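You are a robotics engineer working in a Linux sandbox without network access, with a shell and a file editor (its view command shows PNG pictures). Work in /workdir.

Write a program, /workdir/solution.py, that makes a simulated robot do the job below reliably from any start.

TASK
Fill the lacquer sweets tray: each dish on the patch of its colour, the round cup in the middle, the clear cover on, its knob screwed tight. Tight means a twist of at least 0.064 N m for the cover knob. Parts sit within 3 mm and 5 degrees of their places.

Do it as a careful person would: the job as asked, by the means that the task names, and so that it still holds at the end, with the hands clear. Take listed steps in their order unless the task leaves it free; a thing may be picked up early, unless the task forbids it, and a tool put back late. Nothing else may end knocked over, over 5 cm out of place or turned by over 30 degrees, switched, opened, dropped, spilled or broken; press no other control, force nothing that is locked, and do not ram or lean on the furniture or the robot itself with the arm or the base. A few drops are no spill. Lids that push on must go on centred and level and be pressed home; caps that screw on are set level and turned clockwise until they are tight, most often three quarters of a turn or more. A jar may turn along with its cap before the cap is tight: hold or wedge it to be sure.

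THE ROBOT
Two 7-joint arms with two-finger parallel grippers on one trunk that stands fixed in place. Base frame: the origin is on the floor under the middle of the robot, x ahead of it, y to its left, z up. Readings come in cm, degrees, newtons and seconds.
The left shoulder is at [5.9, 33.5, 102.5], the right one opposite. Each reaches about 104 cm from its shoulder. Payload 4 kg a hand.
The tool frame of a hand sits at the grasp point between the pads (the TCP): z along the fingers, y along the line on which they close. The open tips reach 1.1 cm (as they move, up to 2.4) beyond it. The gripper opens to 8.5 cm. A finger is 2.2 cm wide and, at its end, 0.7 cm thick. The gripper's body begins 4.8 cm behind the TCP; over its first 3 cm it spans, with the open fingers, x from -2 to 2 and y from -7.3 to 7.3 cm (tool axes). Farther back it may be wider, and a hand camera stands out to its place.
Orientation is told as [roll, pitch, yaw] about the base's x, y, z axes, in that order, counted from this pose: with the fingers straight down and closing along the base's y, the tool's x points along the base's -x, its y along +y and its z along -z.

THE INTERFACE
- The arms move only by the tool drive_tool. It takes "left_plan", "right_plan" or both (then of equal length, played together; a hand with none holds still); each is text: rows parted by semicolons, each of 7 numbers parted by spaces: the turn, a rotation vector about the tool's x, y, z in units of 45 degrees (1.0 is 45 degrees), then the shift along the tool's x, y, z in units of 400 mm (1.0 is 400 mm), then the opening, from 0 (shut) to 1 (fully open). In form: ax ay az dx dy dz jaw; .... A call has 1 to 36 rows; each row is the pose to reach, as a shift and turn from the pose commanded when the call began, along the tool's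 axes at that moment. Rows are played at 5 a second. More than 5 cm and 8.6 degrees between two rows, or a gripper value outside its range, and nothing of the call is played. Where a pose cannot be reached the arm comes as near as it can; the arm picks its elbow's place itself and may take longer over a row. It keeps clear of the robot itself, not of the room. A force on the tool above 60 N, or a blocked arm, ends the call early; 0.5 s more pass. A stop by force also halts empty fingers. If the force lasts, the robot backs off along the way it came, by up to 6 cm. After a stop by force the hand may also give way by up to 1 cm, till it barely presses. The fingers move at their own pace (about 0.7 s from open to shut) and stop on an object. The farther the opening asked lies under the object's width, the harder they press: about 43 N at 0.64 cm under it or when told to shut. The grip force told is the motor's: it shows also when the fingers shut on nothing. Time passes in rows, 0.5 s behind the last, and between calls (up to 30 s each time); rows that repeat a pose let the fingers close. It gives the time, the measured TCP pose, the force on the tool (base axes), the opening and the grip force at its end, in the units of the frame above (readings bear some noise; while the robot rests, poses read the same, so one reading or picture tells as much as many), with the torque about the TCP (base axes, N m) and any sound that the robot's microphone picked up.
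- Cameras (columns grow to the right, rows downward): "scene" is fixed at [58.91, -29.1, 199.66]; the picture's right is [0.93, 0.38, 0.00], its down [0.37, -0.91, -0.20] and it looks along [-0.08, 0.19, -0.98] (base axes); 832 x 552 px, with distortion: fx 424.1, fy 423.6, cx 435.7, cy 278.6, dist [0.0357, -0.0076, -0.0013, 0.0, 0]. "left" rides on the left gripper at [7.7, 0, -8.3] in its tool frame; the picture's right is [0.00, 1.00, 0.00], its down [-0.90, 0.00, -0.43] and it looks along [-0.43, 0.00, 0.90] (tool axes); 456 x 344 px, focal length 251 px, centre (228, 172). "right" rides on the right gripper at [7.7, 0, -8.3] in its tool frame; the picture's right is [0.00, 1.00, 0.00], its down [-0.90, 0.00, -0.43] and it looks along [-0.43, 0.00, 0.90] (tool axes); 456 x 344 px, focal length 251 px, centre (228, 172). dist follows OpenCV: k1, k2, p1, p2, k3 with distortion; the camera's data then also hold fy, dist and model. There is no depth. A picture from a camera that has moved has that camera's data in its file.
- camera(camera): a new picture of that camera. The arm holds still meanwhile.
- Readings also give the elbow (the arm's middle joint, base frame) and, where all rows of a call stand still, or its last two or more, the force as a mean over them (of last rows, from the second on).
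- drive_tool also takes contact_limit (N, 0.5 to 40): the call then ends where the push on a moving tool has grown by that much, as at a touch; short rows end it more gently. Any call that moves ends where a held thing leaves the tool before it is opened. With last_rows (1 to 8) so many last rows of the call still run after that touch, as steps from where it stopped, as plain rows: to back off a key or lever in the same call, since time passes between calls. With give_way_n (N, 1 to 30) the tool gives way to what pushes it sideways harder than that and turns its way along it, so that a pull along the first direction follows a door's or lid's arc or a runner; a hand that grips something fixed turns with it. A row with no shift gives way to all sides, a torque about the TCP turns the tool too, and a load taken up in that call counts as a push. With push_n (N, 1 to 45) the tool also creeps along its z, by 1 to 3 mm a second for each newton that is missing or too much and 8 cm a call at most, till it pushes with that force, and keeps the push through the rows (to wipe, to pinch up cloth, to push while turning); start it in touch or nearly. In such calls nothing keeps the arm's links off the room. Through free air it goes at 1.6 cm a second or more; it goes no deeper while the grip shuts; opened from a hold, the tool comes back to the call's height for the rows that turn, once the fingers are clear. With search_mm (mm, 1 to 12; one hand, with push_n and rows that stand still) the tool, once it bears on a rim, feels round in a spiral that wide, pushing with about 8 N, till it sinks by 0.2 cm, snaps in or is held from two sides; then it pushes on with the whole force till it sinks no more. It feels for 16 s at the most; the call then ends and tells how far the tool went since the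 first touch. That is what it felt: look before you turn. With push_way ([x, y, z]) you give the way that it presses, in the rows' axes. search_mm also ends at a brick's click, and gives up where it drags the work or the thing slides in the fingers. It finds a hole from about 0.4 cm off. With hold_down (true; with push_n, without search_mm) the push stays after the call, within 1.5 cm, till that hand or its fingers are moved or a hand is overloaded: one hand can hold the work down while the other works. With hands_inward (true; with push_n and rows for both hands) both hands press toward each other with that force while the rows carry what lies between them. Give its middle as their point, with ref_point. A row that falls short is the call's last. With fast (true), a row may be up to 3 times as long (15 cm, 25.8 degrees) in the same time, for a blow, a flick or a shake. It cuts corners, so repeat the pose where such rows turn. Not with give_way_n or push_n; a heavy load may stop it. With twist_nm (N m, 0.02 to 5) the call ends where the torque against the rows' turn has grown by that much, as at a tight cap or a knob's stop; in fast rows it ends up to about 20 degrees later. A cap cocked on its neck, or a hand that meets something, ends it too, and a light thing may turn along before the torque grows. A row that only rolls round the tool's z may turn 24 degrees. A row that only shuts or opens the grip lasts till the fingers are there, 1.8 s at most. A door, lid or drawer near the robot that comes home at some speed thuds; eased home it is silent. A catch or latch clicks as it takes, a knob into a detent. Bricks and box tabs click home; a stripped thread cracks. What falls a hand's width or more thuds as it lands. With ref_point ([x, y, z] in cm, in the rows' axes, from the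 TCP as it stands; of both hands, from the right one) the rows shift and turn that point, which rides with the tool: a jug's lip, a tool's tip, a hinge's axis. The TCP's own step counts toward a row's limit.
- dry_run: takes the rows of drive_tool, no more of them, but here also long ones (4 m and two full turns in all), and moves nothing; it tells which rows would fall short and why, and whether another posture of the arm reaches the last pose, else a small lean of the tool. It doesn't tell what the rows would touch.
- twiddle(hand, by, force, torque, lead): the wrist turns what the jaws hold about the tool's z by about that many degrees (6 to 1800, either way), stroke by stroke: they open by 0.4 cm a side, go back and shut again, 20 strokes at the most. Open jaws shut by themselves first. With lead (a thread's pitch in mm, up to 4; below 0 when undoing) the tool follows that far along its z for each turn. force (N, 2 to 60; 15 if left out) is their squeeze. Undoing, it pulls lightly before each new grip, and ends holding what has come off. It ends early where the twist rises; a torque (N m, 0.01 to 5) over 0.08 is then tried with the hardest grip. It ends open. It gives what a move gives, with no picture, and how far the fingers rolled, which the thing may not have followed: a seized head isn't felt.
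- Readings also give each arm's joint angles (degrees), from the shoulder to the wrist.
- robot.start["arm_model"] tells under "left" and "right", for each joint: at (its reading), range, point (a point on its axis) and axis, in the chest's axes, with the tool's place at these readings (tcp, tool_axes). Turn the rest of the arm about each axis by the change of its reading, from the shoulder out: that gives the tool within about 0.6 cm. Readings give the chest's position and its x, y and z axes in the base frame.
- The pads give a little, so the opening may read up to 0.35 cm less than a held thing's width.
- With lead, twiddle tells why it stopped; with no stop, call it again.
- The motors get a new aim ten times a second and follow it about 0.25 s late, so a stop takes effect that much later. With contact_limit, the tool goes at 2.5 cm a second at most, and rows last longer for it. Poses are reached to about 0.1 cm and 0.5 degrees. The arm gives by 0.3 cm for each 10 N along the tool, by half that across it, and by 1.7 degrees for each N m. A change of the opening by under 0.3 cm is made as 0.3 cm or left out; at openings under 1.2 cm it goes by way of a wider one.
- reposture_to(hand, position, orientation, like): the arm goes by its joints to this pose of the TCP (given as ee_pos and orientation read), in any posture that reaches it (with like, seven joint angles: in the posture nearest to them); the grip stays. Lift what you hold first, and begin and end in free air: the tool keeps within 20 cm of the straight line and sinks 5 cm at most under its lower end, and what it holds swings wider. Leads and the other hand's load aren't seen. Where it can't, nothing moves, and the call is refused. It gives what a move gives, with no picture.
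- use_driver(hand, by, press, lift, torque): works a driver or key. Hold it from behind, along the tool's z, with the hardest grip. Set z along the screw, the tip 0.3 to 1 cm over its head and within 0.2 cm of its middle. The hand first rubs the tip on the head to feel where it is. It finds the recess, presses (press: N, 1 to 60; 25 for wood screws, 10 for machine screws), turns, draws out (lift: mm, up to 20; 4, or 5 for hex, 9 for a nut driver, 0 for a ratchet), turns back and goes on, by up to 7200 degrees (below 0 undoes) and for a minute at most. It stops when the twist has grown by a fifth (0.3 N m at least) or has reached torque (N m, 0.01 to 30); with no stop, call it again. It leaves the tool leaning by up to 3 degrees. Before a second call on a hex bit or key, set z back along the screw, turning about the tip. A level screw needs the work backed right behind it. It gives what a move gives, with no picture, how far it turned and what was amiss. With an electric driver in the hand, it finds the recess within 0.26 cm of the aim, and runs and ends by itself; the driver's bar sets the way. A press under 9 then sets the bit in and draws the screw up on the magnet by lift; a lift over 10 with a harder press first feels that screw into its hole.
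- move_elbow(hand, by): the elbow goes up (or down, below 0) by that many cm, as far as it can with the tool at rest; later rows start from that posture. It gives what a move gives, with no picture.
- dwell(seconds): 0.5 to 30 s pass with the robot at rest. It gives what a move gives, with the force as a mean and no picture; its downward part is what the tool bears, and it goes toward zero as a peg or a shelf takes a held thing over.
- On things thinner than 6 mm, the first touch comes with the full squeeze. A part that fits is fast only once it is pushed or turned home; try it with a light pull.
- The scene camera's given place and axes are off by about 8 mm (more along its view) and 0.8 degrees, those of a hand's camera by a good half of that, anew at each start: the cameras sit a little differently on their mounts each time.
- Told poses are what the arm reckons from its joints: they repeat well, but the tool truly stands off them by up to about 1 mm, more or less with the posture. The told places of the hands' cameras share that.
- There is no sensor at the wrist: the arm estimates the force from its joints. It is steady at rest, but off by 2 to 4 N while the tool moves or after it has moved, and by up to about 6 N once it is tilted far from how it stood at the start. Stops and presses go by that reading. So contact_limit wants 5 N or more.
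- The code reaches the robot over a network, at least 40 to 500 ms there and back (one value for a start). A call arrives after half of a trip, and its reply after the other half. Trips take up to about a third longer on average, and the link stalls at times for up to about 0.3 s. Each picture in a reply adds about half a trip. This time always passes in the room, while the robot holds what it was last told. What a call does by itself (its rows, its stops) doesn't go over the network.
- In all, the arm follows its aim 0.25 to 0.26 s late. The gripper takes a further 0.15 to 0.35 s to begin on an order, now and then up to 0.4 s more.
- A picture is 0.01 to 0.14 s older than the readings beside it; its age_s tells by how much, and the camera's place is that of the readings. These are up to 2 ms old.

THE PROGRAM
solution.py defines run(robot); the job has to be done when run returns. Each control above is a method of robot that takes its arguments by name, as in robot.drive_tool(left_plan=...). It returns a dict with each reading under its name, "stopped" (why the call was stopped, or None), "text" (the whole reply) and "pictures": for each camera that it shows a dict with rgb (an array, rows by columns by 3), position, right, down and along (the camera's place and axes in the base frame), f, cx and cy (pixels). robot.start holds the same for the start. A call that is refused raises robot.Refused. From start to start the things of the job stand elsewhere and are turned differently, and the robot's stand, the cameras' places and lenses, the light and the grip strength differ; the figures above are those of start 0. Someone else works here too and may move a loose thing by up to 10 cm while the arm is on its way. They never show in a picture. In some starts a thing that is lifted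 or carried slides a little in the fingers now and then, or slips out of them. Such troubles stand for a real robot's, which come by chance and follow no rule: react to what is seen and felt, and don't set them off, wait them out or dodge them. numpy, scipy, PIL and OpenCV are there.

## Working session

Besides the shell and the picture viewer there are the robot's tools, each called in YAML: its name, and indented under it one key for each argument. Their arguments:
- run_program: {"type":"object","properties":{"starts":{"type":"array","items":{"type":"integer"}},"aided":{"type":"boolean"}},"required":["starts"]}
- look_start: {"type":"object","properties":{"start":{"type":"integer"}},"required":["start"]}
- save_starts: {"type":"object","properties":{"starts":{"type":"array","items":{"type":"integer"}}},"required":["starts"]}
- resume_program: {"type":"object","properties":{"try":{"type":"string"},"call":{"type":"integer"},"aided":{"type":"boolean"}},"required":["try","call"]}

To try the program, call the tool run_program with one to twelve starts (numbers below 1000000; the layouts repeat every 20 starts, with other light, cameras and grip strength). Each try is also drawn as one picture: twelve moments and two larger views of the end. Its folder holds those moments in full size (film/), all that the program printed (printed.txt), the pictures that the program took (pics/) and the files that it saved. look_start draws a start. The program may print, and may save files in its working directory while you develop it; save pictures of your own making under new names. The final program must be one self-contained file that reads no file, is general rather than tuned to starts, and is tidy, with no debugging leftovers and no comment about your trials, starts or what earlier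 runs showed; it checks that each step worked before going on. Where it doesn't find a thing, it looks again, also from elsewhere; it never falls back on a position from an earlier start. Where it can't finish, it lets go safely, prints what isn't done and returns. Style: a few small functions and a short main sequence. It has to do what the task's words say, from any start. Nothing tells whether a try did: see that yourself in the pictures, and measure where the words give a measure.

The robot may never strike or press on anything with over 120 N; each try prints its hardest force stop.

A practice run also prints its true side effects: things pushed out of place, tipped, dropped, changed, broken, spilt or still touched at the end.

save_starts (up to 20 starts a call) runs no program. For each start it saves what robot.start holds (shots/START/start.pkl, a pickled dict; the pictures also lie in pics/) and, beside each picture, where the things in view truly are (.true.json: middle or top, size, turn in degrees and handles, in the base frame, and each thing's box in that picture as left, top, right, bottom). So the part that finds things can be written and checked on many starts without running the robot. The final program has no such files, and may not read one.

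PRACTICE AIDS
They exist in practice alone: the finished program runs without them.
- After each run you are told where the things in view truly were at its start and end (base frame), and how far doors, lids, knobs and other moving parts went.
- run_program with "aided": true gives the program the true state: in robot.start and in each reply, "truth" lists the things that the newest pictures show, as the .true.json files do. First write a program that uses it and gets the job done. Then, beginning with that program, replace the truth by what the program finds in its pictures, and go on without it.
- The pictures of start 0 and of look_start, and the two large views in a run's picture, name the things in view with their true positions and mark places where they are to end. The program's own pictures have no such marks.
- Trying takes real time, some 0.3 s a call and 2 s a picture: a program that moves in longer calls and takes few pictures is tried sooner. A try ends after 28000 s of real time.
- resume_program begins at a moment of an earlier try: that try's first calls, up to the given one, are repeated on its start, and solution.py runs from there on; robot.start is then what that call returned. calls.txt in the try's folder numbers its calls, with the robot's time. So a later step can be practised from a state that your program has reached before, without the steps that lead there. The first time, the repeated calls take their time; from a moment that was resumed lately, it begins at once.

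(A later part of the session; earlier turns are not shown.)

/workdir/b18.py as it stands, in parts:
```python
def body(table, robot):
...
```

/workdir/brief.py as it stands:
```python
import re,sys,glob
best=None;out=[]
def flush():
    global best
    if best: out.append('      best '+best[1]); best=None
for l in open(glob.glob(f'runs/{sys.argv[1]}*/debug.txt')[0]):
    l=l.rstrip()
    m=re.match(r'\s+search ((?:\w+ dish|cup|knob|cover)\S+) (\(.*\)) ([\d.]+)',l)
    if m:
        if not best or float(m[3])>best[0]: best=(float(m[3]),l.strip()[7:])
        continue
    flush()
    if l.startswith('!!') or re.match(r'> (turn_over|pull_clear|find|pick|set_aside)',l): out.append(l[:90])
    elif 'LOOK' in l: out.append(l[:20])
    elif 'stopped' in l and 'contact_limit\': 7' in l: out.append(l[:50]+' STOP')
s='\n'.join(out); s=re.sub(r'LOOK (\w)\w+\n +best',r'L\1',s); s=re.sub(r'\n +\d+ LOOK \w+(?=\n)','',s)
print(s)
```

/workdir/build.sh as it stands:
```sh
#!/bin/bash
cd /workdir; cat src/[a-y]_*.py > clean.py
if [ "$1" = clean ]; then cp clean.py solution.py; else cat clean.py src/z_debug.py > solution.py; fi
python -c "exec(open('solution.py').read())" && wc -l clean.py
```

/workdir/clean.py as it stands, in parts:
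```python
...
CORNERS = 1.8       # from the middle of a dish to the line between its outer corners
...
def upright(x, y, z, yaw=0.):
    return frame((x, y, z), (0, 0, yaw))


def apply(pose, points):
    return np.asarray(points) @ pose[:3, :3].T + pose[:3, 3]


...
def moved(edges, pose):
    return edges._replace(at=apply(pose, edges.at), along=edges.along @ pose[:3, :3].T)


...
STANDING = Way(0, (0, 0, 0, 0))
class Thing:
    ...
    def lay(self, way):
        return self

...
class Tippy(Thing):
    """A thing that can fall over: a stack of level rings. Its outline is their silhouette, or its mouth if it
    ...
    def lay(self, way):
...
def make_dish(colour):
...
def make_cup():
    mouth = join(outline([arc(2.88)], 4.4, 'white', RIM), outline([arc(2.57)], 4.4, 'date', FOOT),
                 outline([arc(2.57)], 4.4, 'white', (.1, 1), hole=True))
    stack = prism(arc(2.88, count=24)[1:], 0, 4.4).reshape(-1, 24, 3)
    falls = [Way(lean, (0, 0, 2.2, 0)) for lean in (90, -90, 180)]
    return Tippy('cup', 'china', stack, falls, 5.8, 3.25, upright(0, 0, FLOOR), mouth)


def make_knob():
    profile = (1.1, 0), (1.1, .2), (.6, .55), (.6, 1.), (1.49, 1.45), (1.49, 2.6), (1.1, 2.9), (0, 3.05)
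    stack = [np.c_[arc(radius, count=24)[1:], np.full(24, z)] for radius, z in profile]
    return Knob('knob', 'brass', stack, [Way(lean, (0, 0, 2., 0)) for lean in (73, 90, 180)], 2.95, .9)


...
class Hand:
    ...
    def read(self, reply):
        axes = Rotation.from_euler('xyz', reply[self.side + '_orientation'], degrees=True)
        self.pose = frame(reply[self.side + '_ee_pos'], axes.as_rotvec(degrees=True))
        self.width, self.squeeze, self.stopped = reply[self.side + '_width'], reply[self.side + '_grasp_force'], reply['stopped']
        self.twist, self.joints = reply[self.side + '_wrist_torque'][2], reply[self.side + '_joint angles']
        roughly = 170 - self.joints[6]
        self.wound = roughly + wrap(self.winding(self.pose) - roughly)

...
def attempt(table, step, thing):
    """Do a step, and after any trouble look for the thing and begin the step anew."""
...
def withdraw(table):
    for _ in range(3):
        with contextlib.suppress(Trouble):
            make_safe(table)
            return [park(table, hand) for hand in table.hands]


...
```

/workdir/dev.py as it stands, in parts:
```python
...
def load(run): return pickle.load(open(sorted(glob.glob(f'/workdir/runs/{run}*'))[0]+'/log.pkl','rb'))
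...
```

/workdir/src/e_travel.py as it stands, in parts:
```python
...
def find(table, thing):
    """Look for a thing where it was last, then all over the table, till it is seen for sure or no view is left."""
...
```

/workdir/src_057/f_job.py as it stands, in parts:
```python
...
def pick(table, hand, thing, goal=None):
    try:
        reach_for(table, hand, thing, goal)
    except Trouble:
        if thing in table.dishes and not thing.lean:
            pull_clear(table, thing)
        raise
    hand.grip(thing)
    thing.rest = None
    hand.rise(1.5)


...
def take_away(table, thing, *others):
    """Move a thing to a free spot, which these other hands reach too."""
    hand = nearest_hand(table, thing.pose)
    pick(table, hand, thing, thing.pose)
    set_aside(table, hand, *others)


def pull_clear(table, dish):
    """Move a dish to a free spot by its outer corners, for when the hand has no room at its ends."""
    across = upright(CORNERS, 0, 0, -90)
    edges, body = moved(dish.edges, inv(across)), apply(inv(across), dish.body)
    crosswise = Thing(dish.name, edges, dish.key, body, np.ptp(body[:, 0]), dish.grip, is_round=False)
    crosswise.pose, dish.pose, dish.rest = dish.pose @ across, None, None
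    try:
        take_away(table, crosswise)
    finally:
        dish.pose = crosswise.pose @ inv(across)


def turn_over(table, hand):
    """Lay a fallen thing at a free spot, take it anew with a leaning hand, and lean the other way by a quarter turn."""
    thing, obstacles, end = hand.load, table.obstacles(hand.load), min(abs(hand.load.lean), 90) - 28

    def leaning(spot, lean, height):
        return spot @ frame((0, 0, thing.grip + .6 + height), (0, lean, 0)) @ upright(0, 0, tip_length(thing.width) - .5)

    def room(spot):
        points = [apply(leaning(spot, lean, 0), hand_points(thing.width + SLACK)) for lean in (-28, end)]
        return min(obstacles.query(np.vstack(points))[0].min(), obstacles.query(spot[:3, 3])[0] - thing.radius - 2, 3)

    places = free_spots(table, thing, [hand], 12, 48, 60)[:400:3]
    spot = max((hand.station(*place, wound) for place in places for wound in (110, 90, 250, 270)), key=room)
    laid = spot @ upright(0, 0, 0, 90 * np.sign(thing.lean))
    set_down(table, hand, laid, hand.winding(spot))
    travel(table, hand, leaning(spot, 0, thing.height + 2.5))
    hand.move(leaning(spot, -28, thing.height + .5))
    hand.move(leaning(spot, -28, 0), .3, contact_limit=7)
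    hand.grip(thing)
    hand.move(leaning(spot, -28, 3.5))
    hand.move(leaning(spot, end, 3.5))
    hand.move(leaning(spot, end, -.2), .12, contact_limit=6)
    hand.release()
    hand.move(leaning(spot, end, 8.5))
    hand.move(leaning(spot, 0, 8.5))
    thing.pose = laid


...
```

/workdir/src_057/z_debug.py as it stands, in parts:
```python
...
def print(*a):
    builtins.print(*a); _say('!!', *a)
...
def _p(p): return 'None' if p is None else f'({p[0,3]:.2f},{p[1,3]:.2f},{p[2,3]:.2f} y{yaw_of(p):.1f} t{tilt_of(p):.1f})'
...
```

```bash
cd /workdir; python brief.py 064_start339 | tail -120; cat sheet.py; cat dev.py; cat mkresume.py
```

```text
      best purple dish0 (55.48,7.33,82.80 y3.3 t0.0) 0.47
      best purple dish0 (47.56,-6.46,82.00 y-41.9 t0.0) 0.34
      best cup0 (45.48,8.81,82.00 y0.0 t0.0) 0.12
      best knob0 (44.46,-15.12,82.00 y0.0 t0.0) 1.00
> find  green dish
  40 Ll green dish0 (58.01,-4.13,82.00 y-8.6 t0.0) 0.89
> find  purple dish
  42 Ll purple dish0 (47.90,-5.58,82.00 y176.5 t0.0) 0.88
> find  cup
  44 Ll cup0 (83.45,37.55,82.00 y0.0 t0.0) 0.38
  46 Ll cup0 (60.69,30.08,82.00 y0.0 t0.0) 0.27
  48 Ll cup0 (46.28,56.62,82.00 y0.0 t0.0) 0.06
  50 Ll cup0 (45.57,45.28,82.00 y0.0 t0.0) 0.08
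  53 Ll cup0 (42.68,78.10,82.00 y0.0 t0.0) 0.02
  55 Ll cup0 (58.96,-14.13,82.00 y0.0 t0.0) 0.69
  58 Lr cup0 (58.78,-14.00,82.00 y0.0 t0.0) 0.92
> pick  left purple dish
  62 Ll purple dish0 (47.90,-5.70,82.00 y177.5 t0.0) 1.00
> pick  left green dish
  81 Ll green dish0 (58.07,-4.23,82.00 y-8.7 t0.0) 0.98
> pick  left pink dish
  102 Ll pink dish0 (48.71,30.05,82.00 y95.6 t0.0) 1.00
!! Trouble: the pink dish slipped out of the fingers
> find  pink dish
  111 Ll pink dish90 (42.55,20.74,82.00 y172.8 t0.0) 0.84
> pick  left pink dish
  113 Ll pink dish90 (42.55,20.78,82.00 y171.4 t0.0) 0.86
  115 t249.2 l n20 (42.62,20.75,87.13 y81.5 t0.3)  STOP
  118 Ll pink dish90 (42.55,20.78,82.00 y171.5 t0.0) 0.83
  120 t260.2 l n20 (42.58,20.82,87.07 y81.6 t0.9)  STOP
  123 Ll pink dish90 (42.54,20.82,82.00 y171.1 t0.0) 0.90
  125 t270.8 l n20 (42.57,20.74,87.16 y81.0 t0.2)  STOP
  128 Ll pink dish90 (42.52,20.79,82.00 y171.3 t0.0) 0.85
  130 t281.5 l n20 (42.58,20.82,87.14 y81.6 t0.5)  STOP
  133 Ll pink dish90 (42.53,20.77,82.00 y171.5 t0.0) 0.89
  135 t292.4 l n20 (42.61,20.67,87.06 y81.5 t0.3)  STOP
  138 Ll pink dish90 (42.55,20.77,82.00 y171.7 t0.0) 0.91
  140 t303.3 l n20 (42.64,20.73,87.09 y81.4 t0.4)  STOP
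!! Trouble: the fingers did not get round the pink dish
> find  pink dish
  143 Ll pink dish90 (42.55,20.79,82.00 y171.7 t0.0) 0.91
> pick  left pink dish
  145 Ll pink dish90 (42.58,20.82,82.00 y171.6 t0.0) 0.89
  147 t319.6 l n20 (42.84,20.80,87.03 y81.9 t0.7)  STOP
  150 Ll pink dish90 (42.56,20.77,82.00 y172.0 t0.0) 0.85
  152 t330.4 l n20 (42.64,20.73,87.12 y81.9 t0.3)  STOP
  155 Ll pink dish90 (42.57,20.79,82.00 y171.4 t0.0) 0.89
  157 t341.3 l n20 (42.70,20.74,87.09 y81.5 t0.6)  STOP
  160 Ll pink dish90 (42.55,20.78,82.00 y171.3 t0.0) 0.89
  162 t352.0 l n20 (42.55,20.78,87.18 y81.5 t0.1)  STOP
  165 Ll pink dish90 (42.53,20.76,82.00 y170.8 t0.0) 0.86
  167 t363.2 l n20 (42.54,20.75,87.14 y80.6 t0.2)  STOP
  170 Ll pink dish90 (42.54,20.77,82.00 y171.8 t0.0) 0.88
  172 t374.4 l n20 (42.62,20.72,87.05 y82.0 t0.7)  STOP
!! Trouble: the fingers did not get round the pink dish
> find  pink dish
  175 Ll pink dish90 (42.56,20.78,82.00 y171.2 t0.0) 0.91
> pick  left pink dish
  177 Ll pink dish90 (42.54,20.77,82.00 y171.8 t0.0) 0.89
  179 t390.3 l n20 (42.61,20.70,87.14 y81.6 t0.2)  STOP
  182 Ll pink dish90 (42.54,20.77,82.00 y171.2 t0.0) 0.89
  184 t401.3 l n20 (42.59,20.77,87.10 y81.4 t0.1)  STOP
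  187 Ll pink dish90 (42.55,20.78,82.00 y171.0 t0.0) 0.85
  189 t412.6 l n20 (42.61,20.75,87.10 y80.9 t0.4)  STOP
  192 Ll pink dish90 (42.53,20.80,82.00 y171.0 t0.0) 0.86
  194 t423.6 l n20 (42.57,20.80,87.08 y81.0 t0.5)  STOP
  197 Ll pink dish90 (42.53,20.78,82.00 y171.4 t0.0) 0.91
  199 t434.3 l n20 (42.55,20.78,87.20 y81.6 t0.4)  STOP
  202 Ll pink dish90 (42.53,20.78,82.00 y171.5 t0.0) 0.91
  204 t445.5 l n20 (42.84,20.76,86.99 y81.6 t1.3)  STOP
!! Trouble: the fingers did not get round the pink dish
> find  pink dish
  207 Ll pink dish90 (42.54,20.80,82.00 y171.6 t0.0) 0.95
> pick  left pink dish
  209 Ll pink dish90 (42.54,20.75,82.00 y171.6 t0.0) 0.86
  211 t461.6 l n20 (42.78,20.67,87.01 y81.7 t1.1)  STOP
  214 Ll pink dish90 (42.55,20.78,82.00 y171.2 t0.0) 0.89
  216 t472.4 l n20 (42.68,20.74,87.12 y81.3 t0.3)  STOP
  219 Ll pink dish90 (42.55,20.80,82.00 y170.8 t0.0) 0.83
  221 t483.3 l n20 (42.57,20.83,87.15 y80.7 t0.2)  STOP
  224 Ll pink dish90 (42.56,20.80,82.00 y170.9 t0.0) 0.86
  226 t494.1 l n20 (42.54,20.79,87.17 y81.2 t0.2)  STOP
  229 Ll pink dish90 (42.54,20.76,82.00 y171.3 t0.0) 0.86
  231 t505.2 l n20 (42.71,20.70,87.09 y81.3 t0.6)  STOP
  234 Ll pink dish90 (42.54,20.77,82.00 y171.2 t0.0) 0.87
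  236 t516.2 l n20 (42.86,20.69,86.98 y81.5 t1.0)  STOP
!! Trouble: the fingers did not get round the pink dish
> find  pink dish
  239 Ll pink dish90 (42.54,20.77,82.00 y171.3 t0.0) 0.89
> pick  left pink dish
  241 Ll pink dish90 (42.55,20.78,82.00 y171.5 t0.0) 0.89
  243 t532.2 l n20 (42.86,20.74,87.04 y81.4 t1.1)  STOP
  246 Ll pink dish90 (42.58,20.80,82.00 y172.0 t0.0) 0.92
  248 t543.4 l n20 (42.63,20.72,87.07 y82.0 t0.5)  STOP
  251 Ll pink dish90 (42.58,20.78,82.00 y171.4 t0.0) 0.84
  253 t554.0 l n20 (42.55,20.80,87.17 y81.5 t0.3)  STOP
  256 Ll pink dish90 (42.53,20.77,82.00 y171.8 t0.0) 0.87
  258 t564.9 l n20 (42.62,20.76,87.12 y81.9 t0.4)  STOP
  261 Ll pink dish90 (42.57,20.81,82.00 y171.4 t0.0) 0.86
  263 t575.4 l n20 (42.53,20.80,87.14 y81.5 t0.1)  STOP
  266 Ll pink dish90 (42.54,20.76,82.00 y171.1 t0.0) 0.85
  268 t586.3 l n20 (42.59,20.68,87.15 y81.1 t0.3)  STOP
!! Trouble: the fingers did not get round the pink dish
> find  pink dish
  271 Ll pink dish90 (42.59,20.79,82.00 y171.2 t0.0) 0.93
> pick  left pink dish
  273 Ll pink dish90 (42.56,20.79,82.00 y171.3 t0.0) 0.86
  275 t602.3 l n20 (42.89,20.76,86.95 y81.3 t1.0)  STOP
  278 Ll pink dish90 (42.52,20.77,82.00 y170.9 t0.0) 0.86
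  280 t613.0 l n20 (42.72,20.75,87.07 y81.0 t0.7)  STOP
  283 Ll pink dish90 (42.51,20.79,82.00 y171.1 t0.0) 0.83
  285 t623.6 l n20 (42.56,20.73,87.08 y81.0 t0.4)  STOP
  288 Ll pink dish90 (42.52,20.79,82.00 y171.4 t0.0) 0.86
  290 t634.2 l n20 (42.53,20.84,87.14 y81.6 t0.3)  STOP
  293 Ll pink dish90 (42.54,20.81,82.00 y171.0 t0.0) 0.84
  295 t644.9 l n20 (42.61,20.78,87.07 y80.7 t0.6)  STOP
  298 Ll pink dish90 (42.52,20.80,82.00 y171.0 t0.0) 0.87
  300 t655.6 l n20 (42.60,20.79,87.06 y81.2 t0.4)  STOP
!! Trouble: the fingers did not get round the pink dish
!! Not done, gave up on the pink dish. Not in place: red dish, yellow dish, pink dish, blu
import sys,glob,cv2,numpy as np
run=sorted(glob.glob(f'runs/{sys.argv[1]}*'))[0]
fs=[f for f in sorted(glob.glob(run+'/pics/*.png'),key=lambda f:int(f.split('/')[-1].split('_')[0])) if 'scene' not in f]
num=lambda f:int(f.split('/')[-1].split('_')[0])
a,b=(int(v) for v in sys.argv[2].split('-')); fs=[f for f in fs if a<=num(f)<=b]
k=float(sys.argv[3]) if len(sys.argv)>3 else 1; n=int(sys.argv[4]) if len(sys.argv)>4 else 4
ims=[]
for f in fs:
    im=cv2.resize(cv2.imread(f),None,fx=k,fy=k,interpolation=cv2.INTER_CUBIC if k>1 else cv2.INTER_AREA); cv2.putText(im,f.split('/')[-1][:-4],(5,18),0,.6,(0,255,255),2); ims.append(im)
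while len(ims)%n: ims.append(0*ims[0])
cv2.imwrite('v/s.png',np.vstack([np.hstack(ims[i:i+n]) for i in range(0,len(ims),n)]))
import pickle,glob,sys,json
exec(open('/workdir/clean.py').read())
np.set_printoptions(suppress=True,linewidth=200,precision=2)
def load(run): return pickle.load(open(sorted(glob.glob(f'/workdir/runs/{run}*'))[0]+'/log.pkl','rb'))
class FakeRobot:
    def __init__(s,start): s.start=start
def P(p): return 'None' if p is None else f'({p[0,3]:.2f},{p[1,3]:.2f},{p[2,3]:.2f} y{yaw_of(p):.1f} t{tilt_of(p):.1f})'
def state(L,n):
    k=[x for x in L['looks'] if x['n']==n][0]
    t=Table(FakeRobot(L['start']))
    for x in t.things: x.pose,x.rest=k['poses'].get(x.name),k['rests'].get(x.name)
    if 'knob' not in k['poses']: add_knob(t.cover,t.knob); t.things.remove(t.knob)
    t.tray.edges=tray_edges(t.dishes)
    h=t.hands[k['side']=='right']; h.pose,h.width=k['hand'],k['width']
    if 'cameras' in L: h.camera=L['cameras'][k['side']=='right']
    else:
        e=np.eye(4); e[:3]=np.transpose([k['pic'][q] for q in ('right','down','along','position')]); h.camera=inv(h.pose)@frame(e[:3,3],turn_of(e))@L['mounts'][k['side']=='right']
    return t,View(k['pic'],h),k
def overlay(v,k,items,z=3,crop=None):
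    im=cv2.resize(k['pic']['rgb'][...,::-1].copy(),None,fx=z,fy=z,interpolation=cv2.INTER_CUBIC)
    for thing,pose,H in items:
        e=moved(thing.seen_from(apply(inv(pose),v.eye[:3,3])),pose); f,s=shows(e,v,H); e2=only(e,s)
        if not s.any(): continue
        sp,nm,ok=match(e2,v,2.); pr=v.project(e2.at); d=np.abs(((pr-sp)*nm).sum(1))
        pix=v.focal/norm(pose[:3,3]-v.eye[:3,3])
        for p,o,dd in zip(pr,ok,d): cv2.circle(im,tuple((((p+.5)*z-.5)*4).round().astype(int)),5,(0,255,0) if o and dd<max(.9,.07*pix) else (0,200,255) if o else (0,0,255),-1,cv2.LINE_AA,2)
    if crop: im=im[crop[1]*z:crop[3]*z,crop[0]*z:crop[2]*z]
    return im
# usage: mkresume.py RUN LOOK BODYFILE ; state is that noted just before look LOOK
from dev import *
import base64,zlib,os
os.system('./build.sh')
run,n,body=sys.argv[1],int(sys.argv[2]),open(sys.argv[3]).read()
L=load(run); k=[x for x in L['looks'] if x['n']>=n][0]
st={a:b for a,b in L['start'].items() if a!='pictures'}; st['pictures']={s:{a:b for a,b in p.items() if a!='rgb'} for s,p in L['start']['pictures'].items()}
S=dict(start=st,poses=k['poses'],rests=k['rests'],solid=L['solid'],cameras=L['cameras'])
blob=base64.b64encode(zlib.compress(pickle.dumps(S))).decode()
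open('solution.py','a').write(f'''
import base64, zlib
def _run(robot):
    S = pickle.loads(zlib.decompress(base64.b64decode("{blob}")))
    now, robot.start = robot.start, S['start']
    table = Table(robot)
    for x in table.things: x.pose, x.rest = S['poses'].get(x.name), S['rests'].get(x.name)
    if 'knob' not in S['poses']: add_knob(table.cover, table.knob); table.things.remove(table.knob)
    table.solid, table.mapped = S['solid'], True
    for h, c in zip(table.hands, S['cameras']):
        h.read(now); h.camera, h.aim, h.opening = c, h.pose, min(8.5, h.width)
    _LOG['start'] = S['start']
    body(table, robot)
{body}
''')
```

View /workdir/runs/064_start339/film.png

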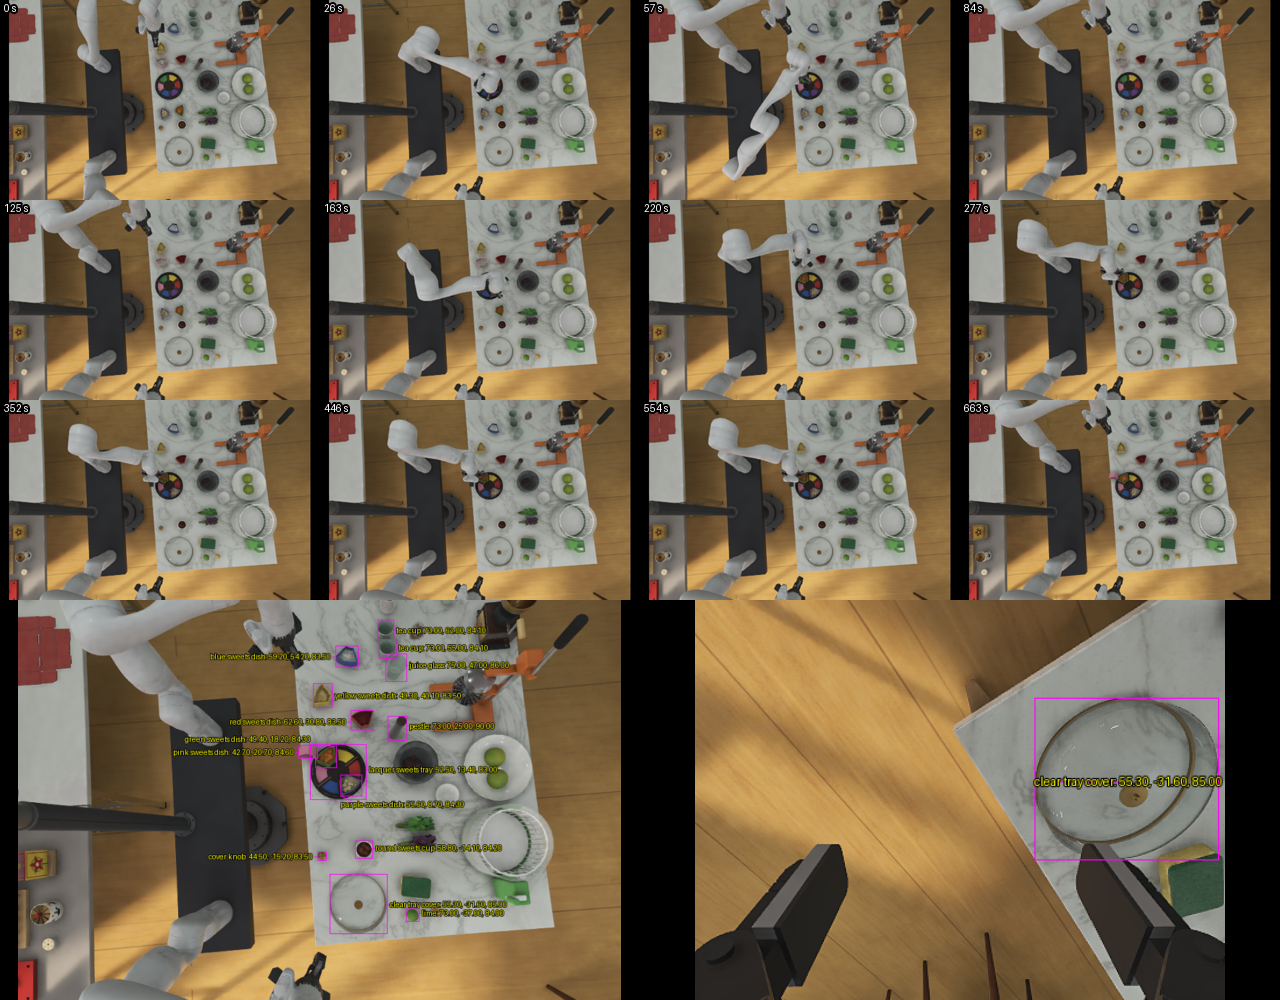

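```bash
cd /workdir; rm -f v/s.png; python sheet.py 064_start339 100-125 1.4 2; grep -n -A32 '^> pick  left pink' runs/064_start339/debug.txt | grep -v search | head -50 | cut -c1-260
```

```text
228:> pick  left pink dish
229-  100 t219.7 l n20 (48.79,30.05,88.47 y128.9 t0.1) w133 j [32, 31, 41, 105, -25, 54, 72] jaw 6.73 0.1 F[4.6, 0.7, 1.6] Tz -0.15   
230-  101 t222.2 l n9 (48.74,30.02,88.46 y-174.3 t0.3) w189 j [41, 36, 58, 105, -36, 59, 26] jaw 6.73 0.3 F[1.1, 1.0, 0.0] Tz -0.14   
231-  102 LOOK left
233-  103 t223.3 l n1 (48.74,30.03,88.48 y-174.3 t0.3) w189 j [41, 36, 58, 105, -36, 59, 26] jaw 6.73 0.0 F[1.1, 1.1, 0.2] Tz -0.13   
234-  104 t226.0 l n10 (48.71,29.98,85.55 y-174.4 t0.2) w189 j [40, 39, 55, 107, -39, 55, 27] jaw 6.73 0.0 F[2.7, -0.3, 1.3] Tz -0.17 {'contact_limit': 7}  
235-  105 t227.2 l n1 (48.72,29.99,85.58 y-174.4 t0.3) w189 j [40, 39, 55, 107, -39, 55, 27] jaw 5.74 29.1 F[2.6, -0.2, 1.4] Tz -0.23   
236-  106 t228.1 l n1 (48.71,30.05,87.03 y-174.4 t0.2) w189 j [40, 37, 56, 106, -37, 56, 26] jaw 5.74 29.5 F[3.8, -1.0, -1.5] Tz -0.05   
237-> set_on  left tray 
238-  107 t229.2 l n2 (48.74,30.03,90.60 y-174.4 t0.2) w189 j [42, 34, 58, 104, -33, 61, 23] jaw 5.74 29.6 F[2.8, -1.1, 0.0] Tz -0.05   
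239-  108 t230.7 l n20 (47.69,21.06,90.60 y173.8 t0.1) w190 j [53, 34, 56, 102, -32, 61, 21] jaw 4.8 0.0 F[1.3, 0.6, 1.1] Tz -0.04  stopped in row 5 (left hand): the held thing left the tool; the commanded pose is now the measured one 
240-!! Trouble: the pink dish slipped out of the fingers
241-> make_safe 
242-  109 t232.0 l n3 (47.67,20.99,95.64 y173.8 t0.0) w190 j [54, 30, 58, 98, -27, 68, 17] jaw 4.8 0.0 F[1.0, 0.9, 0.6] Tz -0.2   
243-> find  pink dish
244-  110 t233.6 l n5 (47.70,21.09,99.01 y173.8 t0.0) w190 j [56, 28, 60, 94, -25, 73, 15] jaw 4.8 0.1 F[3.3, -0.1, 1.1] Tz -0.22   
245-  111 LOOK left
252-> bring  pink dish
253:> pick  left pink dish
254-  112 t241.2 l n18 (42.54,20.66,92.12 y83.0 t0.2) w101 j [44, 21, 34, 110, -14, 54, 93] jaw 7.81 0.1 F[0.4, 0.7, 1.8] Tz -0.15   
255-  113 LOOK left
262-  114 t244.5 l n1 (42.56,20.75,92.21 y81.5 t0.2) w100 j [44, 20, 34, 110, -14, 54, 94] jaw 7.81 0.2 F[2.9, 0.1, 0.4] Tz -0.15   
263-  115 t249.2 l n20 (42.62,20.75,87.13 y81.5 t0.3) w100 j [42, 26, 31, 114, -18, 45, 99] jaw 7.84 0.5 F[2.4, 0.8, 1.6] Tz -0.19 {'contact_limit': 7} stopped in row 20 (left hand): the force on the tool changed by as much as was asked; the commanded pose now
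264-  116 t250.6 l n4 (42.57,20.84,94.67 y81.6 t0.2) w100 j [44, 18, 34, 107, -12, 58, 93] jaw 7.81 0.1 F[0.2, 1.3, -0.9] Tz -0.13   
265-  117 t252.1 l n4 (42.55,20.82,92.06 y81.1 t0.6) w99 j [42, 21, 32, 109, -14, 54, 95] jaw 7.81 0.2 F[1.8, -0.1, 2.4] Tz -0.04   
266-  118 LOOK left
273-  119 t255.3 l n1 (42.56,20.83,92.18 y81.6 t0.3) w100 j [42, 20, 32, 110, -14, 54, 95] jaw 7.81 0.1 F[2.0, -0.1, 0.9] Tz -0.05   
274-  120 t260.2 l n20 (42.58,20.82,87.07 y81.6 t0.9) w100 j [41, 25, 30, 114, -19, 44, 99] jaw 7.84 0.8 F[3.3, -1.6, 4.5] Tz -0.11 {'contact_limit': 7} stopped in row 20 (left hand): the force on the tool changed by as much as was asked; the commanded pose no
275-  121 t261.6 l n4 (42.49,20.81,94.56 y81.5 t0.3) w100 j [43, 18, 33, 107, -12, 58, 93] jaw 7.81 0.1 F[0.0, -0.5, 3.7] Tz -0.25   
276-  122 t263.1 l n4 (42.57,20.73,92.03 y81.5 t1.0) w100 j [42, 21, 32, 109, -13, 55, 94] jaw 7.81 0.0 F[1.5, -0.7, 0.4] Tz -0.19   
277-  123 LOOK left
284-  124 t266.2 l n1 (42.50,20.74,92.10 y81.0 t0.5) w99 j [44, 21, 33, 109, -13, 54, 95] jaw 7.81 0.0 F[2.4, 0.2, 0.2] Tz -0.15   
285-  125 t270.8 l n20 (42.57,20.74,87.16 y81.0 t0.2) w99 j [40, 25, 30, 114, -17, 45, 98] jaw 7.84 0.2 F[0.5, -1.2, 2.1] Tz -0.15 {'contact_limit': 7} stopped in row 20 (left hand): the force on the tool changed by as much as was asked; the commanded pose now
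--
332:> pick  left pink dish
333-  144 t311.5 l n6 (42.53,20.77,92.12 y82.0 t0.6) w100 j [40, 20, 29, 109, -12, 54, 92] jaw 7.81 0.2 F[0.9, 0.3, 1.1] Tz 0.15   
334-  145 LOOK left
341-  146 t314.7 l n1 (42.54,20.81,92.10 y81.9 t0.4) w100 j [40, 20, 29, 109, -12, 54, 92] jaw 7.81 0.1 F[0.7, -0.2, 1.7] Tz 0.04   
342-  147 t319.6 l n20 (42.84,20.80,87.03 y81.9 t0.7) w100 j [38, 25, 27, 114, -16, 44, 97] jaw 7.84 0.7 F[0.3, 2.0, 3.1] Tz -0.24 {'contact_limit': 7} stopped in row 20 (left hand): the force on the tool changed by as much as was asked; the commanded pose now
343-  148 t321.1 l n4 (42.77,20.85,94.61 y81.9 t0.6) w100 j [40, 18, 29, 107, -10, 57, 91] jaw 7.81 0.0 F[2.1, 1.6, 2.0] Tz -0.21   
344-  149 t322.6 l n4 (42.66,20.82,92.11 y81.9 t0.2) w100 j [40, 20, 28, 109, -11, 54, 92] jaw 7.81 0.0 F[-0.5, 0.3, 1.0] Tz -0.19   
345-  150 LOOK left
352-  151 t325.7 l n1 (42.54,20.70,92.10 y81.9 t0.2) w100 j [40, 20, 28, 109, -11, 54, 92] jaw 7.81 0.0 F[-0.5, -0.8, 0.6] Tz -0.26   
353-  152 t330.4 l n20 (42.64,20.73,87.12 y81.9 t0.3) w100 j [38, 25, 26, 114, -16, 44, 96] jaw 7.84 1.1 F[0.4, 2.2, 2.9] Tz 0.05 {'contact_limit': 7} stopped in row 20 (left hand): the force on the tool changed by as much as was asked; the commanded pose now 
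354-  153 t331.8 l n4 (42.54,20.79,94.65 y81.9 t0.1) w100 j [40, 18, 28, 107, -10, 58, 90] jaw 7.81 0.1 F[1.3, 0.4, -0.2] Tz -0.26   
355-  154 t333.3 l n4 (42.54,20.81,92.09 y81.9 t0.2) w100 j [39, 20, 27, 109, -11, 54, 92] jaw 7.81 0.1 F[1.5, 0.9, 2.6] Tz -0.13   
356-  155 LOOK left
363-  156 t336.4 l n1 (42.54,20.81,92.10 y81.4 t0.2) w100 j [39, 20, 27, 109, -11, 54, 92] jaw 7.81 0.0 F[0.3, 0.6, 2.5] Tz -0.1   
364-  157 t341.3 l n20 (42.70,20.74,87.09 y81.5 t0.6) w100 j [37, 25, 26, 114, -15, 44, 96] jaw 7.84 0.4 F[-0.5, 0.6, 2.3] Tz -0.22 {'contact_limit': 7} stopped in row 20 (left hand): the force on the tool changed by as much as was asked; the commanded pose no
--
```

View /workdir/v/s.png

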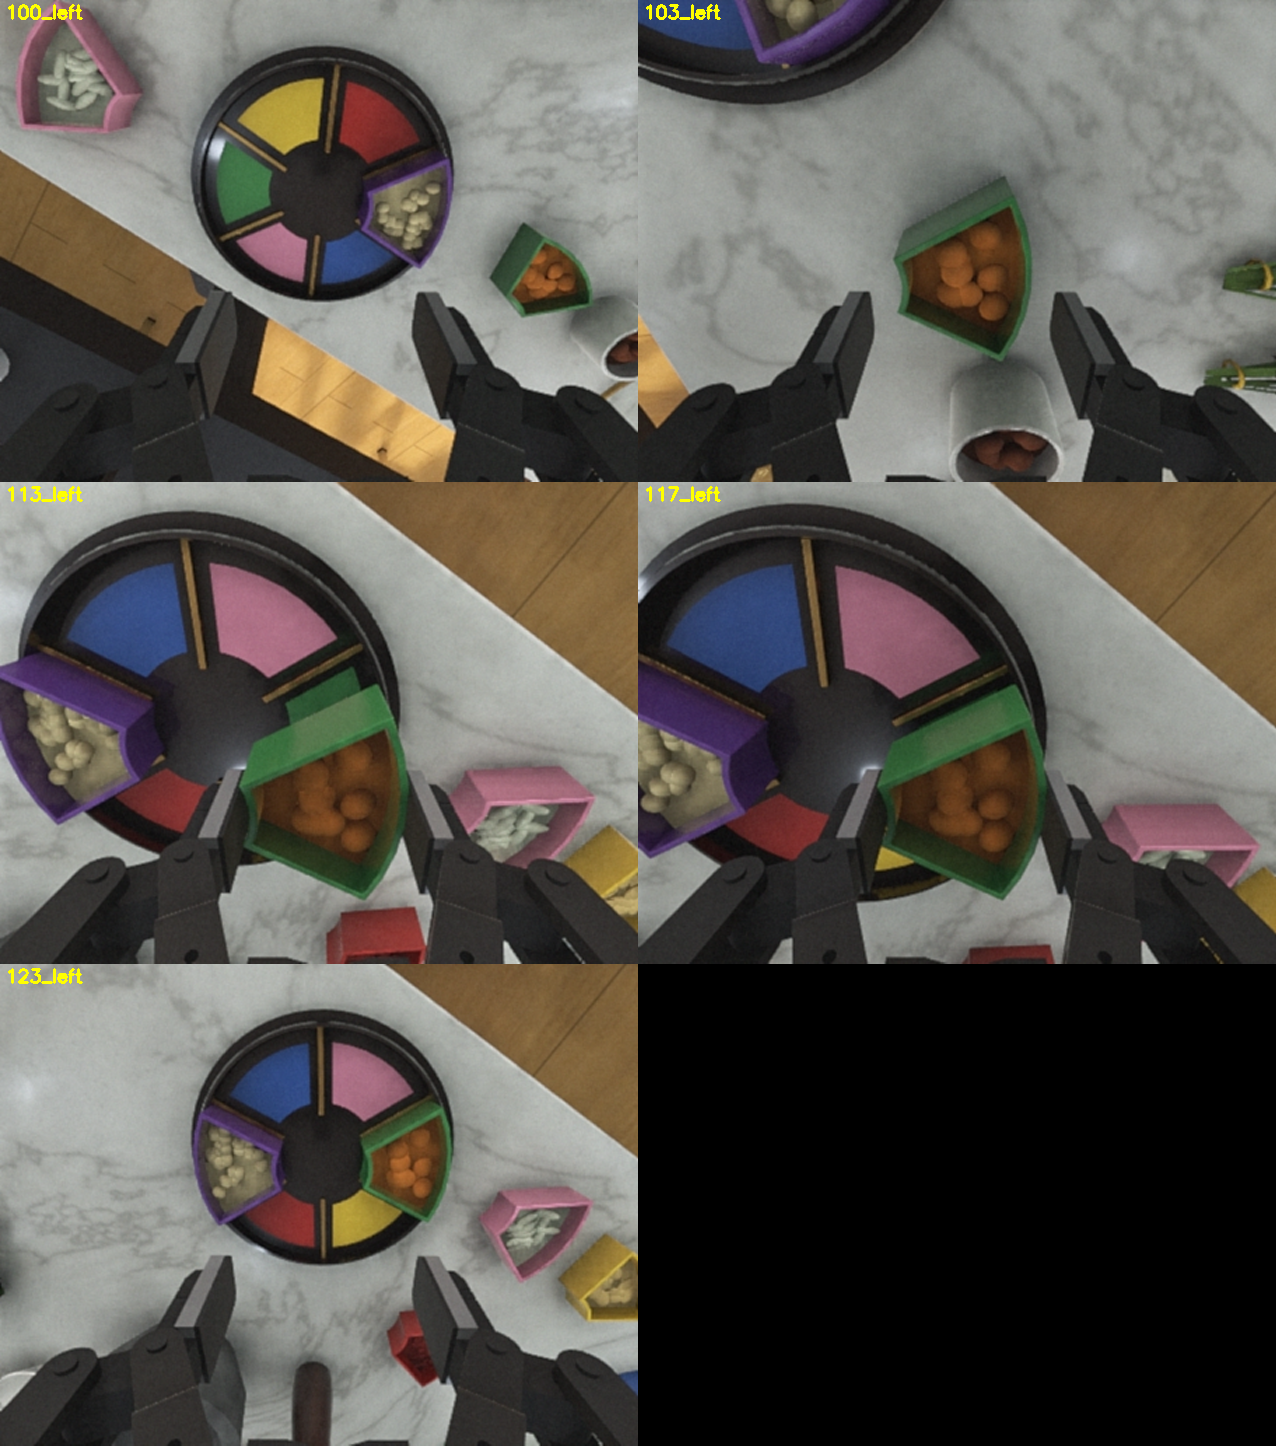

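```bash
cd /workdir; cat > t_p.py <<'E'
from dev import *
L=load('064_start339')
ims=[]
for n in (111,113,143,118):
    k=[x for x in L['looks'] if x['n']==n][0]
    im=cv2.resize(k['pic']['rgb'][...,::-1].copy(),None,fx=1.5,fy=1.5,interpolation=cv2.INTER_CUBIC); cv2.putText(im,str(n),(5,18),0,.6,(0,255,255),2); ims.append(im)
cv2.imwrite('v/s.png',np.vstack([np.hstack(ims[:2]),np.hstack(ims[2:])]))
E
rm -f v/s.png; python t_p.py; sed -n 245,262p runs/064_start339/debug.txt | cut -c1-200
```

```text
  111 LOOK left
     search pink dish0 (42.88,21.52,82.00 y149.7 t0.0) 0.26
     search pink dish90 (42.55,20.74,82.00 y172.8 t0.0) 0.84
     search pink dish-90 (42.55,20.74,82.00 y172.8 t0.0) 0.84
     search pink dish90 (42.81,20.70,82.00 y173.0 t0.0) 0.69
     search pink dish-90 (42.81,20.70,82.00 y173.0 t0.0) 0.69
     search pink dish180 (42.77,20.54,82.00 y172.6 t0.0) 0.47
> bring  pink dish
> pick  left pink dish
  112 t241.2 l n18 (42.54,20.66,92.12 y83.0 t0.2) w101 j [44, 21, 34, 110, -14, 54, 93] jaw 7.81 0.1 F[0.4, 0.7, 1.8] Tz -0.15   
  113 LOOK left
     search pink dish0 (42.55,20.50,83.03 y144.9 t16.0) 0.61
     search pink dish90 (42.55,20.78,82.00 y171.4 t0.0) 0.86
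     search pink dish-90 (41.40,20.97,82.00 y-8.5 t0.0) 0.27
     search pink dish90 (42.60,20.73,82.00 y172.7 t0.0) 0.46
     search pink dish-90 (40.95,21.01,82.00 y-11.0 t0.0) 0.25
     search pink dish180 (41.82,22.27,82.00 y-123.0 t0.0) 0.12
  114 t244.5 l n1 (42.56,20.75,92.21 y81.5 t0.2) w100 j [44, 20, 34, 110, -14, 54, 94] jaw 7.81 0.2 F[2.9, 0.1, 0.4] Tz -0.15   
```

View /workdir/v/s.png

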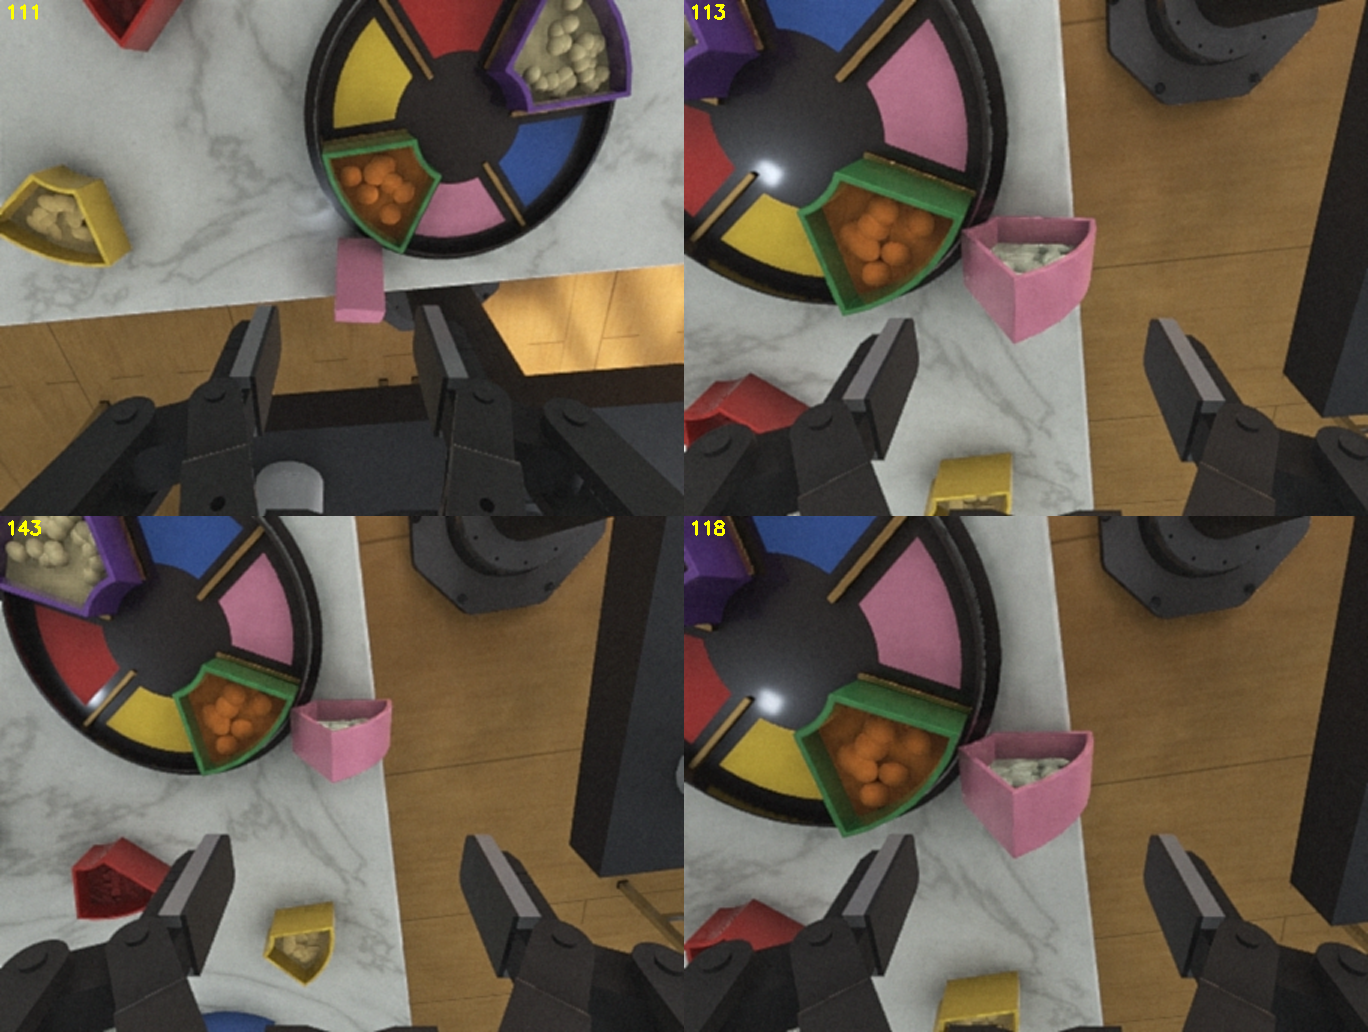

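```bash
cd /workdir; python - <<'E'
p='src/f_job.py'; s=open(p).read()
old=s[s.index('def pull_clear'):s.index('def turn_over')]
new='''def pull_clear(table, thing):
    """Move a thing to a free spot with the hand turned crosswise, for when the fingers have no room at its ends:
    a standing dish by its outer corners, a fallen thing by its top."""
    across = upright(0 if thing.lean else CORNERS, thing.body[:, 1].min() + np.ptp(thing.body[:, 1]) / 2, 0, -90)
    rings, mouth = apply(inv(across), thing.rings), None if thing.lean else moved(thing.mouth, inv(across))
    crosswise = Tippy(thing.name, thing.colour, rings, [], np.ptp(rings[..., 0]), max(thing.grip, thing.height - 2.5), mouth=mouth)
    crosswise.pose, thing.pose, thing.rest = thing.pose @ across, None, None
    try:
        take_away(table, crosswise)
    finally:
        thing.pose = crosswise.pose @ inv(across)


'''
s=s.replace(old,new).replace("if thing in table.dishes and not thing.lean:\n            pull_clear","if thing.falls and not thing.is_round:\n            pull_clear")
open(p,'w').write(s)
E
diff src/f_job.py src_057/f_job.py; ./build.sh
cat > t_x.py <<'E'
from dev import *
for t in (make_dish('pink'),make_cup(),make_knob()):
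    for w in [STANDING]+t.falls:
        t.lay(w); b=t.body
        top=b[b[:,2]>t.height-.3]
        print(t.name,w.lean,'round',t.is_round,'x',b[:,0].min().round(2),b[:,0].max().round(2),'y',b[:,1].min().round(2),b[:,1].max().round(2),'h',t.height.round(2),'top x',top[:,0].min().round(2),top[:,0].max().round(2),'grip',max(t.grip,t.height-2.5).__round__(2), 'ymax at x',b[b[:,1].argmax(),0].round(2),b[b[:,1].argmin(),0].round(2))
E
python t_x.py; sed -n 135,145p runs/064_start339/calls.txt | cut -c1-150; grep -n camera runs/064_start339/calls.txt | sed -n 34,44p; cat b18.py
```

```text
50c50
<         if thing.falls and not thing.is_round:
---
>         if thing in table.dishes and not thing.lean:
135,141c135,140
< def pull_clear(table, thing):
<     """Move a thing to a free spot with the hand turned crosswise, for when the fingers have no room at its ends:
<     a standing dish by its outer corners, a fallen thing by its top."""
<     across = upright(0 if thing.lean else CORNERS, thing.body[:, 1].min() + np.ptp(thing.body[:, 1]) / 2, 0, -90)
<     rings, mouth = apply(inv(across), thing.rings), None if thing.lean else moved(thing.mouth, inv(across))
<     crosswise = Tippy(thing.name, thing.colour, rings, [], np.ptp(rings[..., 0]), max(thing.grip, thing.height - 2.5), mouth=mouth)
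<     crosswise.pose, thing.pose, thing.rest = thing.pose @ across, None, None
---
> def pull_clear(table, dish):
>     """Move a dish to a free spot by its outer corners, for when the hand has no room at its ends."""
>     across = upright(CORNERS, 0, 0, -90)
>     edges, body = moved(dish.edges, inv(across)), apply(inv(across), dish.body)
>     crosswise = Thing(dish.name, edges, dish.key, body, np.ptp(body[:, 0]), dish.grip, is_round=False)
>     crosswise.pose, dish.pose, dish.rest = dish.pose @ across, None, None
145c144
<         thing.pose = crosswise.pose @ inv(across)
---
>         dish.pose = crosswise.pose @ inv(across)
1186 clean.py
pink dish 0 round False x -2.92 2.81 y -4.05 4.05 h 3.0 top x -2.92 2.81 grip 1.6 ymax at x 1.8 1.8
pink dish 90 round False x -3.39 3.38 y -1.5 1.5 h 7.01 top x -0.66 -0.66 grip 4.51 ymax at x 0.56 -0.66
pink dish -90 round False x -3.39 3.38 y -1.5 1.5 h 7.01 top x -0.66 -0.66 grip 4.51 ymax at x 1.6 3.38
pink dish 90 round False x -4.05 4.05 y -1.5 1.5 h 5.73 top x -1.32 1.32 grip 3.23 ymax at x 4.05 -1.66
pink dish -90 round False x -4.05 4.05 y -1.5 1.5 h 5.73 top x -1.32 1.32 grip 3.23 ymax at x 1.66 -4.05
pink dish 180 round False x -3.39 3.38 y -1.68 5.33 h 3.0 top x -3.39 3.38 grip 0.9 ymax at x -0.66 3.38
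cup 0 round True x -2.88 2.88 y -2.88 2.88 h 4.4 top x -2.88 2.88 grip 3.25 ymax at x 0.0 -0.0
cup 90 round False x -2.88 2.88 y -2.2 2.2 h 5.76 top x -0.75 0.75 grip 3.26 ymax at x 2.78 2.78
cup -90 round False x -2.88 2.88 y -2.2 2.2 h 5.76 top x -0.75 0.75 grip 3.26 ymax at x 2.78 2.78
cup 180 round True x -2.88 2.88 y -2.88 2.88 h 4.4 top x -2.88 2.88 grip 1.9 ymax at x -0.0 0.0
knob 0 round True x -1.49 1.49 y -1.49 1.49 h 3.05 top x -1.1 1.1 grip 0.9 ymax at x 0.0 -0.0
knob 73 round False x -1.49 1.49 y -2.23 1.18 h 3.24 top x -0.75 0.74 grip 0.9 ymax at x 0.0 -0.0
knob 90 round False x -1.49 1.49 y -2.0 1.05 h 2.98 top x -0.75 0.75 grip 0.9 ymax at x 0.0 1.06
knob 180 round True x -1.49 1.49 y -1.49 1.49 h 3.05 top x -1.1 1.1 grip 0.9 ymax at x -0.0 0.0
135 292.4 s drive_tool
136 293.9 s drive_tool
137 295.4 s drive_tool
138 295.5 s camera
139 298.5 s drive_tool
140 303.3 s drive_tool
141 304.9 s drive_tool
142 306.5 s drive_tool
143 306.7 s camera
144 311.5 s drive_tool
145 311.6 s camera
102:102 222.4 s camera
111:111 233.8 s camera
113:113 241.3 s camera
118:118 252.3 s camera
123:123 263.3 s camera
128:128 273.9 s camera
133:133 284.8 s camera
138:138 295.5 s camera
143:143 306.7 s camera
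145:145 311.6 s camera
150:150 322.7 s camera
def body(table, robot):
    dish = table.dishes[0]; dish.touched = True
    make_safe(table); find(table, dish); print('at', _p(dish.pose))
    place = upright(65.45, 21.3, 82, 108.4)
    if apart(dish.pose, place) > 1:
        across = upright(CORNERS, 0, 0, -90)
        edges, body = moved(dish.edges, inv(across)), apply(inv(across), dish.body)
        crosswise = Thing(dish.name, edges, dish.key, body, np.ptp(body[:, 0]), dish.grip, is_round=False)
        crosswise.pose, dish.pose, dish.rest = dish.pose @ across, None, None
        hand = table.hands[0]
        global best_turn
        keep, best_turn = best_turn, lambda *a: 270
        pick(table, hand, crosswise, place @ across); best_turn = keep
        set_down(table, hand, place @ across)
        dish.pose = place; print('staged')
    attempt(table, bring, dish); print('brought')
    withdraw(table)
```

```bash
cd /workdir; cat > b19.py <<'E'
def body(table, robot):
    dish = table.dishes[3]; dish.touched = True
    find(table, dish); print('at', _p(dish.pose), dish.lean)
    attempt(table, bring, dish); print('brought')
    withdraw(table)
E
python mkresume.py 064_start339 111 b19.py
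```

```text
1186 clean.py
```

resume_program:
  try: "064_start339"
  call: 110

```text
start 339: the program ran to its end; ended at 459 s after 102 calls; force stops 0; side effects: none; picture: runs/065_start339/film.png
truly, at the start (base frame, cm): lacquer sweets tray middle [52.5, 13.5, 83.0], turned -87.0 degrees; red sweets dish middle [62.6, 30.8, 83.5], turned 9.0 degrees; yellow sweets dish middle [49.3, 40.1, 83.5], turned 62.0 degrees; green sweets dish middle [58.0, -4.3, 83.5], turned -99.0 degrees; pink sweets dish middle [48.7, 30.0, 83.5], turned 6.0 degrees; blue sweets dish middle [59.2, 54.2, 83.5], turned 161.0 degrees; purple sweets dish middle [47.9, -5.7, 83.5], turned 87.0 degrees; round sweets cup middle [58.8, -14.1, 84.2], turned -80.0 degrees; clear tray cover middle [55.3, -31.6, 85.0], turned 11.0 degrees; cover knob middle [44.5, -15.2, 83.5], turned -10.0 degrees; pestle middle [73.0, 25.0, 90.0], turned -90.0 degrees; juice glass middle [75.0, 47.0, 86.0], turned -82.0 degrees; tea cup middle [73.0, 55.0, 84.1], turned -86.0 degrees; lime middle [73.0, -37.0, 84.0], turned -80.0 degrees; tea cup middle [73.0, 62.0, 84.1], turned -98.0 degrees; stone mortar middle [78.0, 13.0, 86.3], turned -90.0 degrees
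truly, at the end (base frame, cm): lacquer sweets tray middle [52.5, 13.4, 83.0], turned -87.0 degrees; red sweets dish middle [62.6, 30.8, 83.5], turned 9.0 degrees; yellow sweets dish middle [49.3, 40.1, 83.5], turned 62.0 degrees; green sweets dish middle [49.4, 18.2, 84.3], turned 32.0 degrees; pink sweets dish middle [46.8, 13.2, 84.3], turned 93.0 degrees; blue sweets dish middle [59.2, 54.2, 83.5], turned 161.0 degrees; purple sweets dish middle [55.6, 8.7, 84.3], turned -147.0 degrees; round sweets cup middle [58.8, -14.1, 84.2], turned -80.0 degrees; clear tray cover middle [55.3, -31.6, 85.0], turned 11.0 degrees; cover knob middle [44.5, -15.2, 83.5], turned -10.0 degrees; lime middle [73.0, -37.0, 84.0], turned -80.0 degrees; juice glass middle [75.0, 47.0, 86.0], turned -82.0 degrees; tea cup middle [73.0, 55.0, 84.1], turned -86.0 degrees; pestle middle [73.0, 25.0, 90.0], turned -90.0 degrees; tea cup middle [73.0, 62.0, 84.1], turned -98.0 degrees
truly, parts that move: citrus press ram slides from 0 (shut) to 70 (open) mm: 0 at the start, 0 to 0 on the way, 0 at the end
at (42.55,20.74,82.00 y172.7 t0.0) 90
Trouble: the fingers did not get round the pink dish
brought
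```

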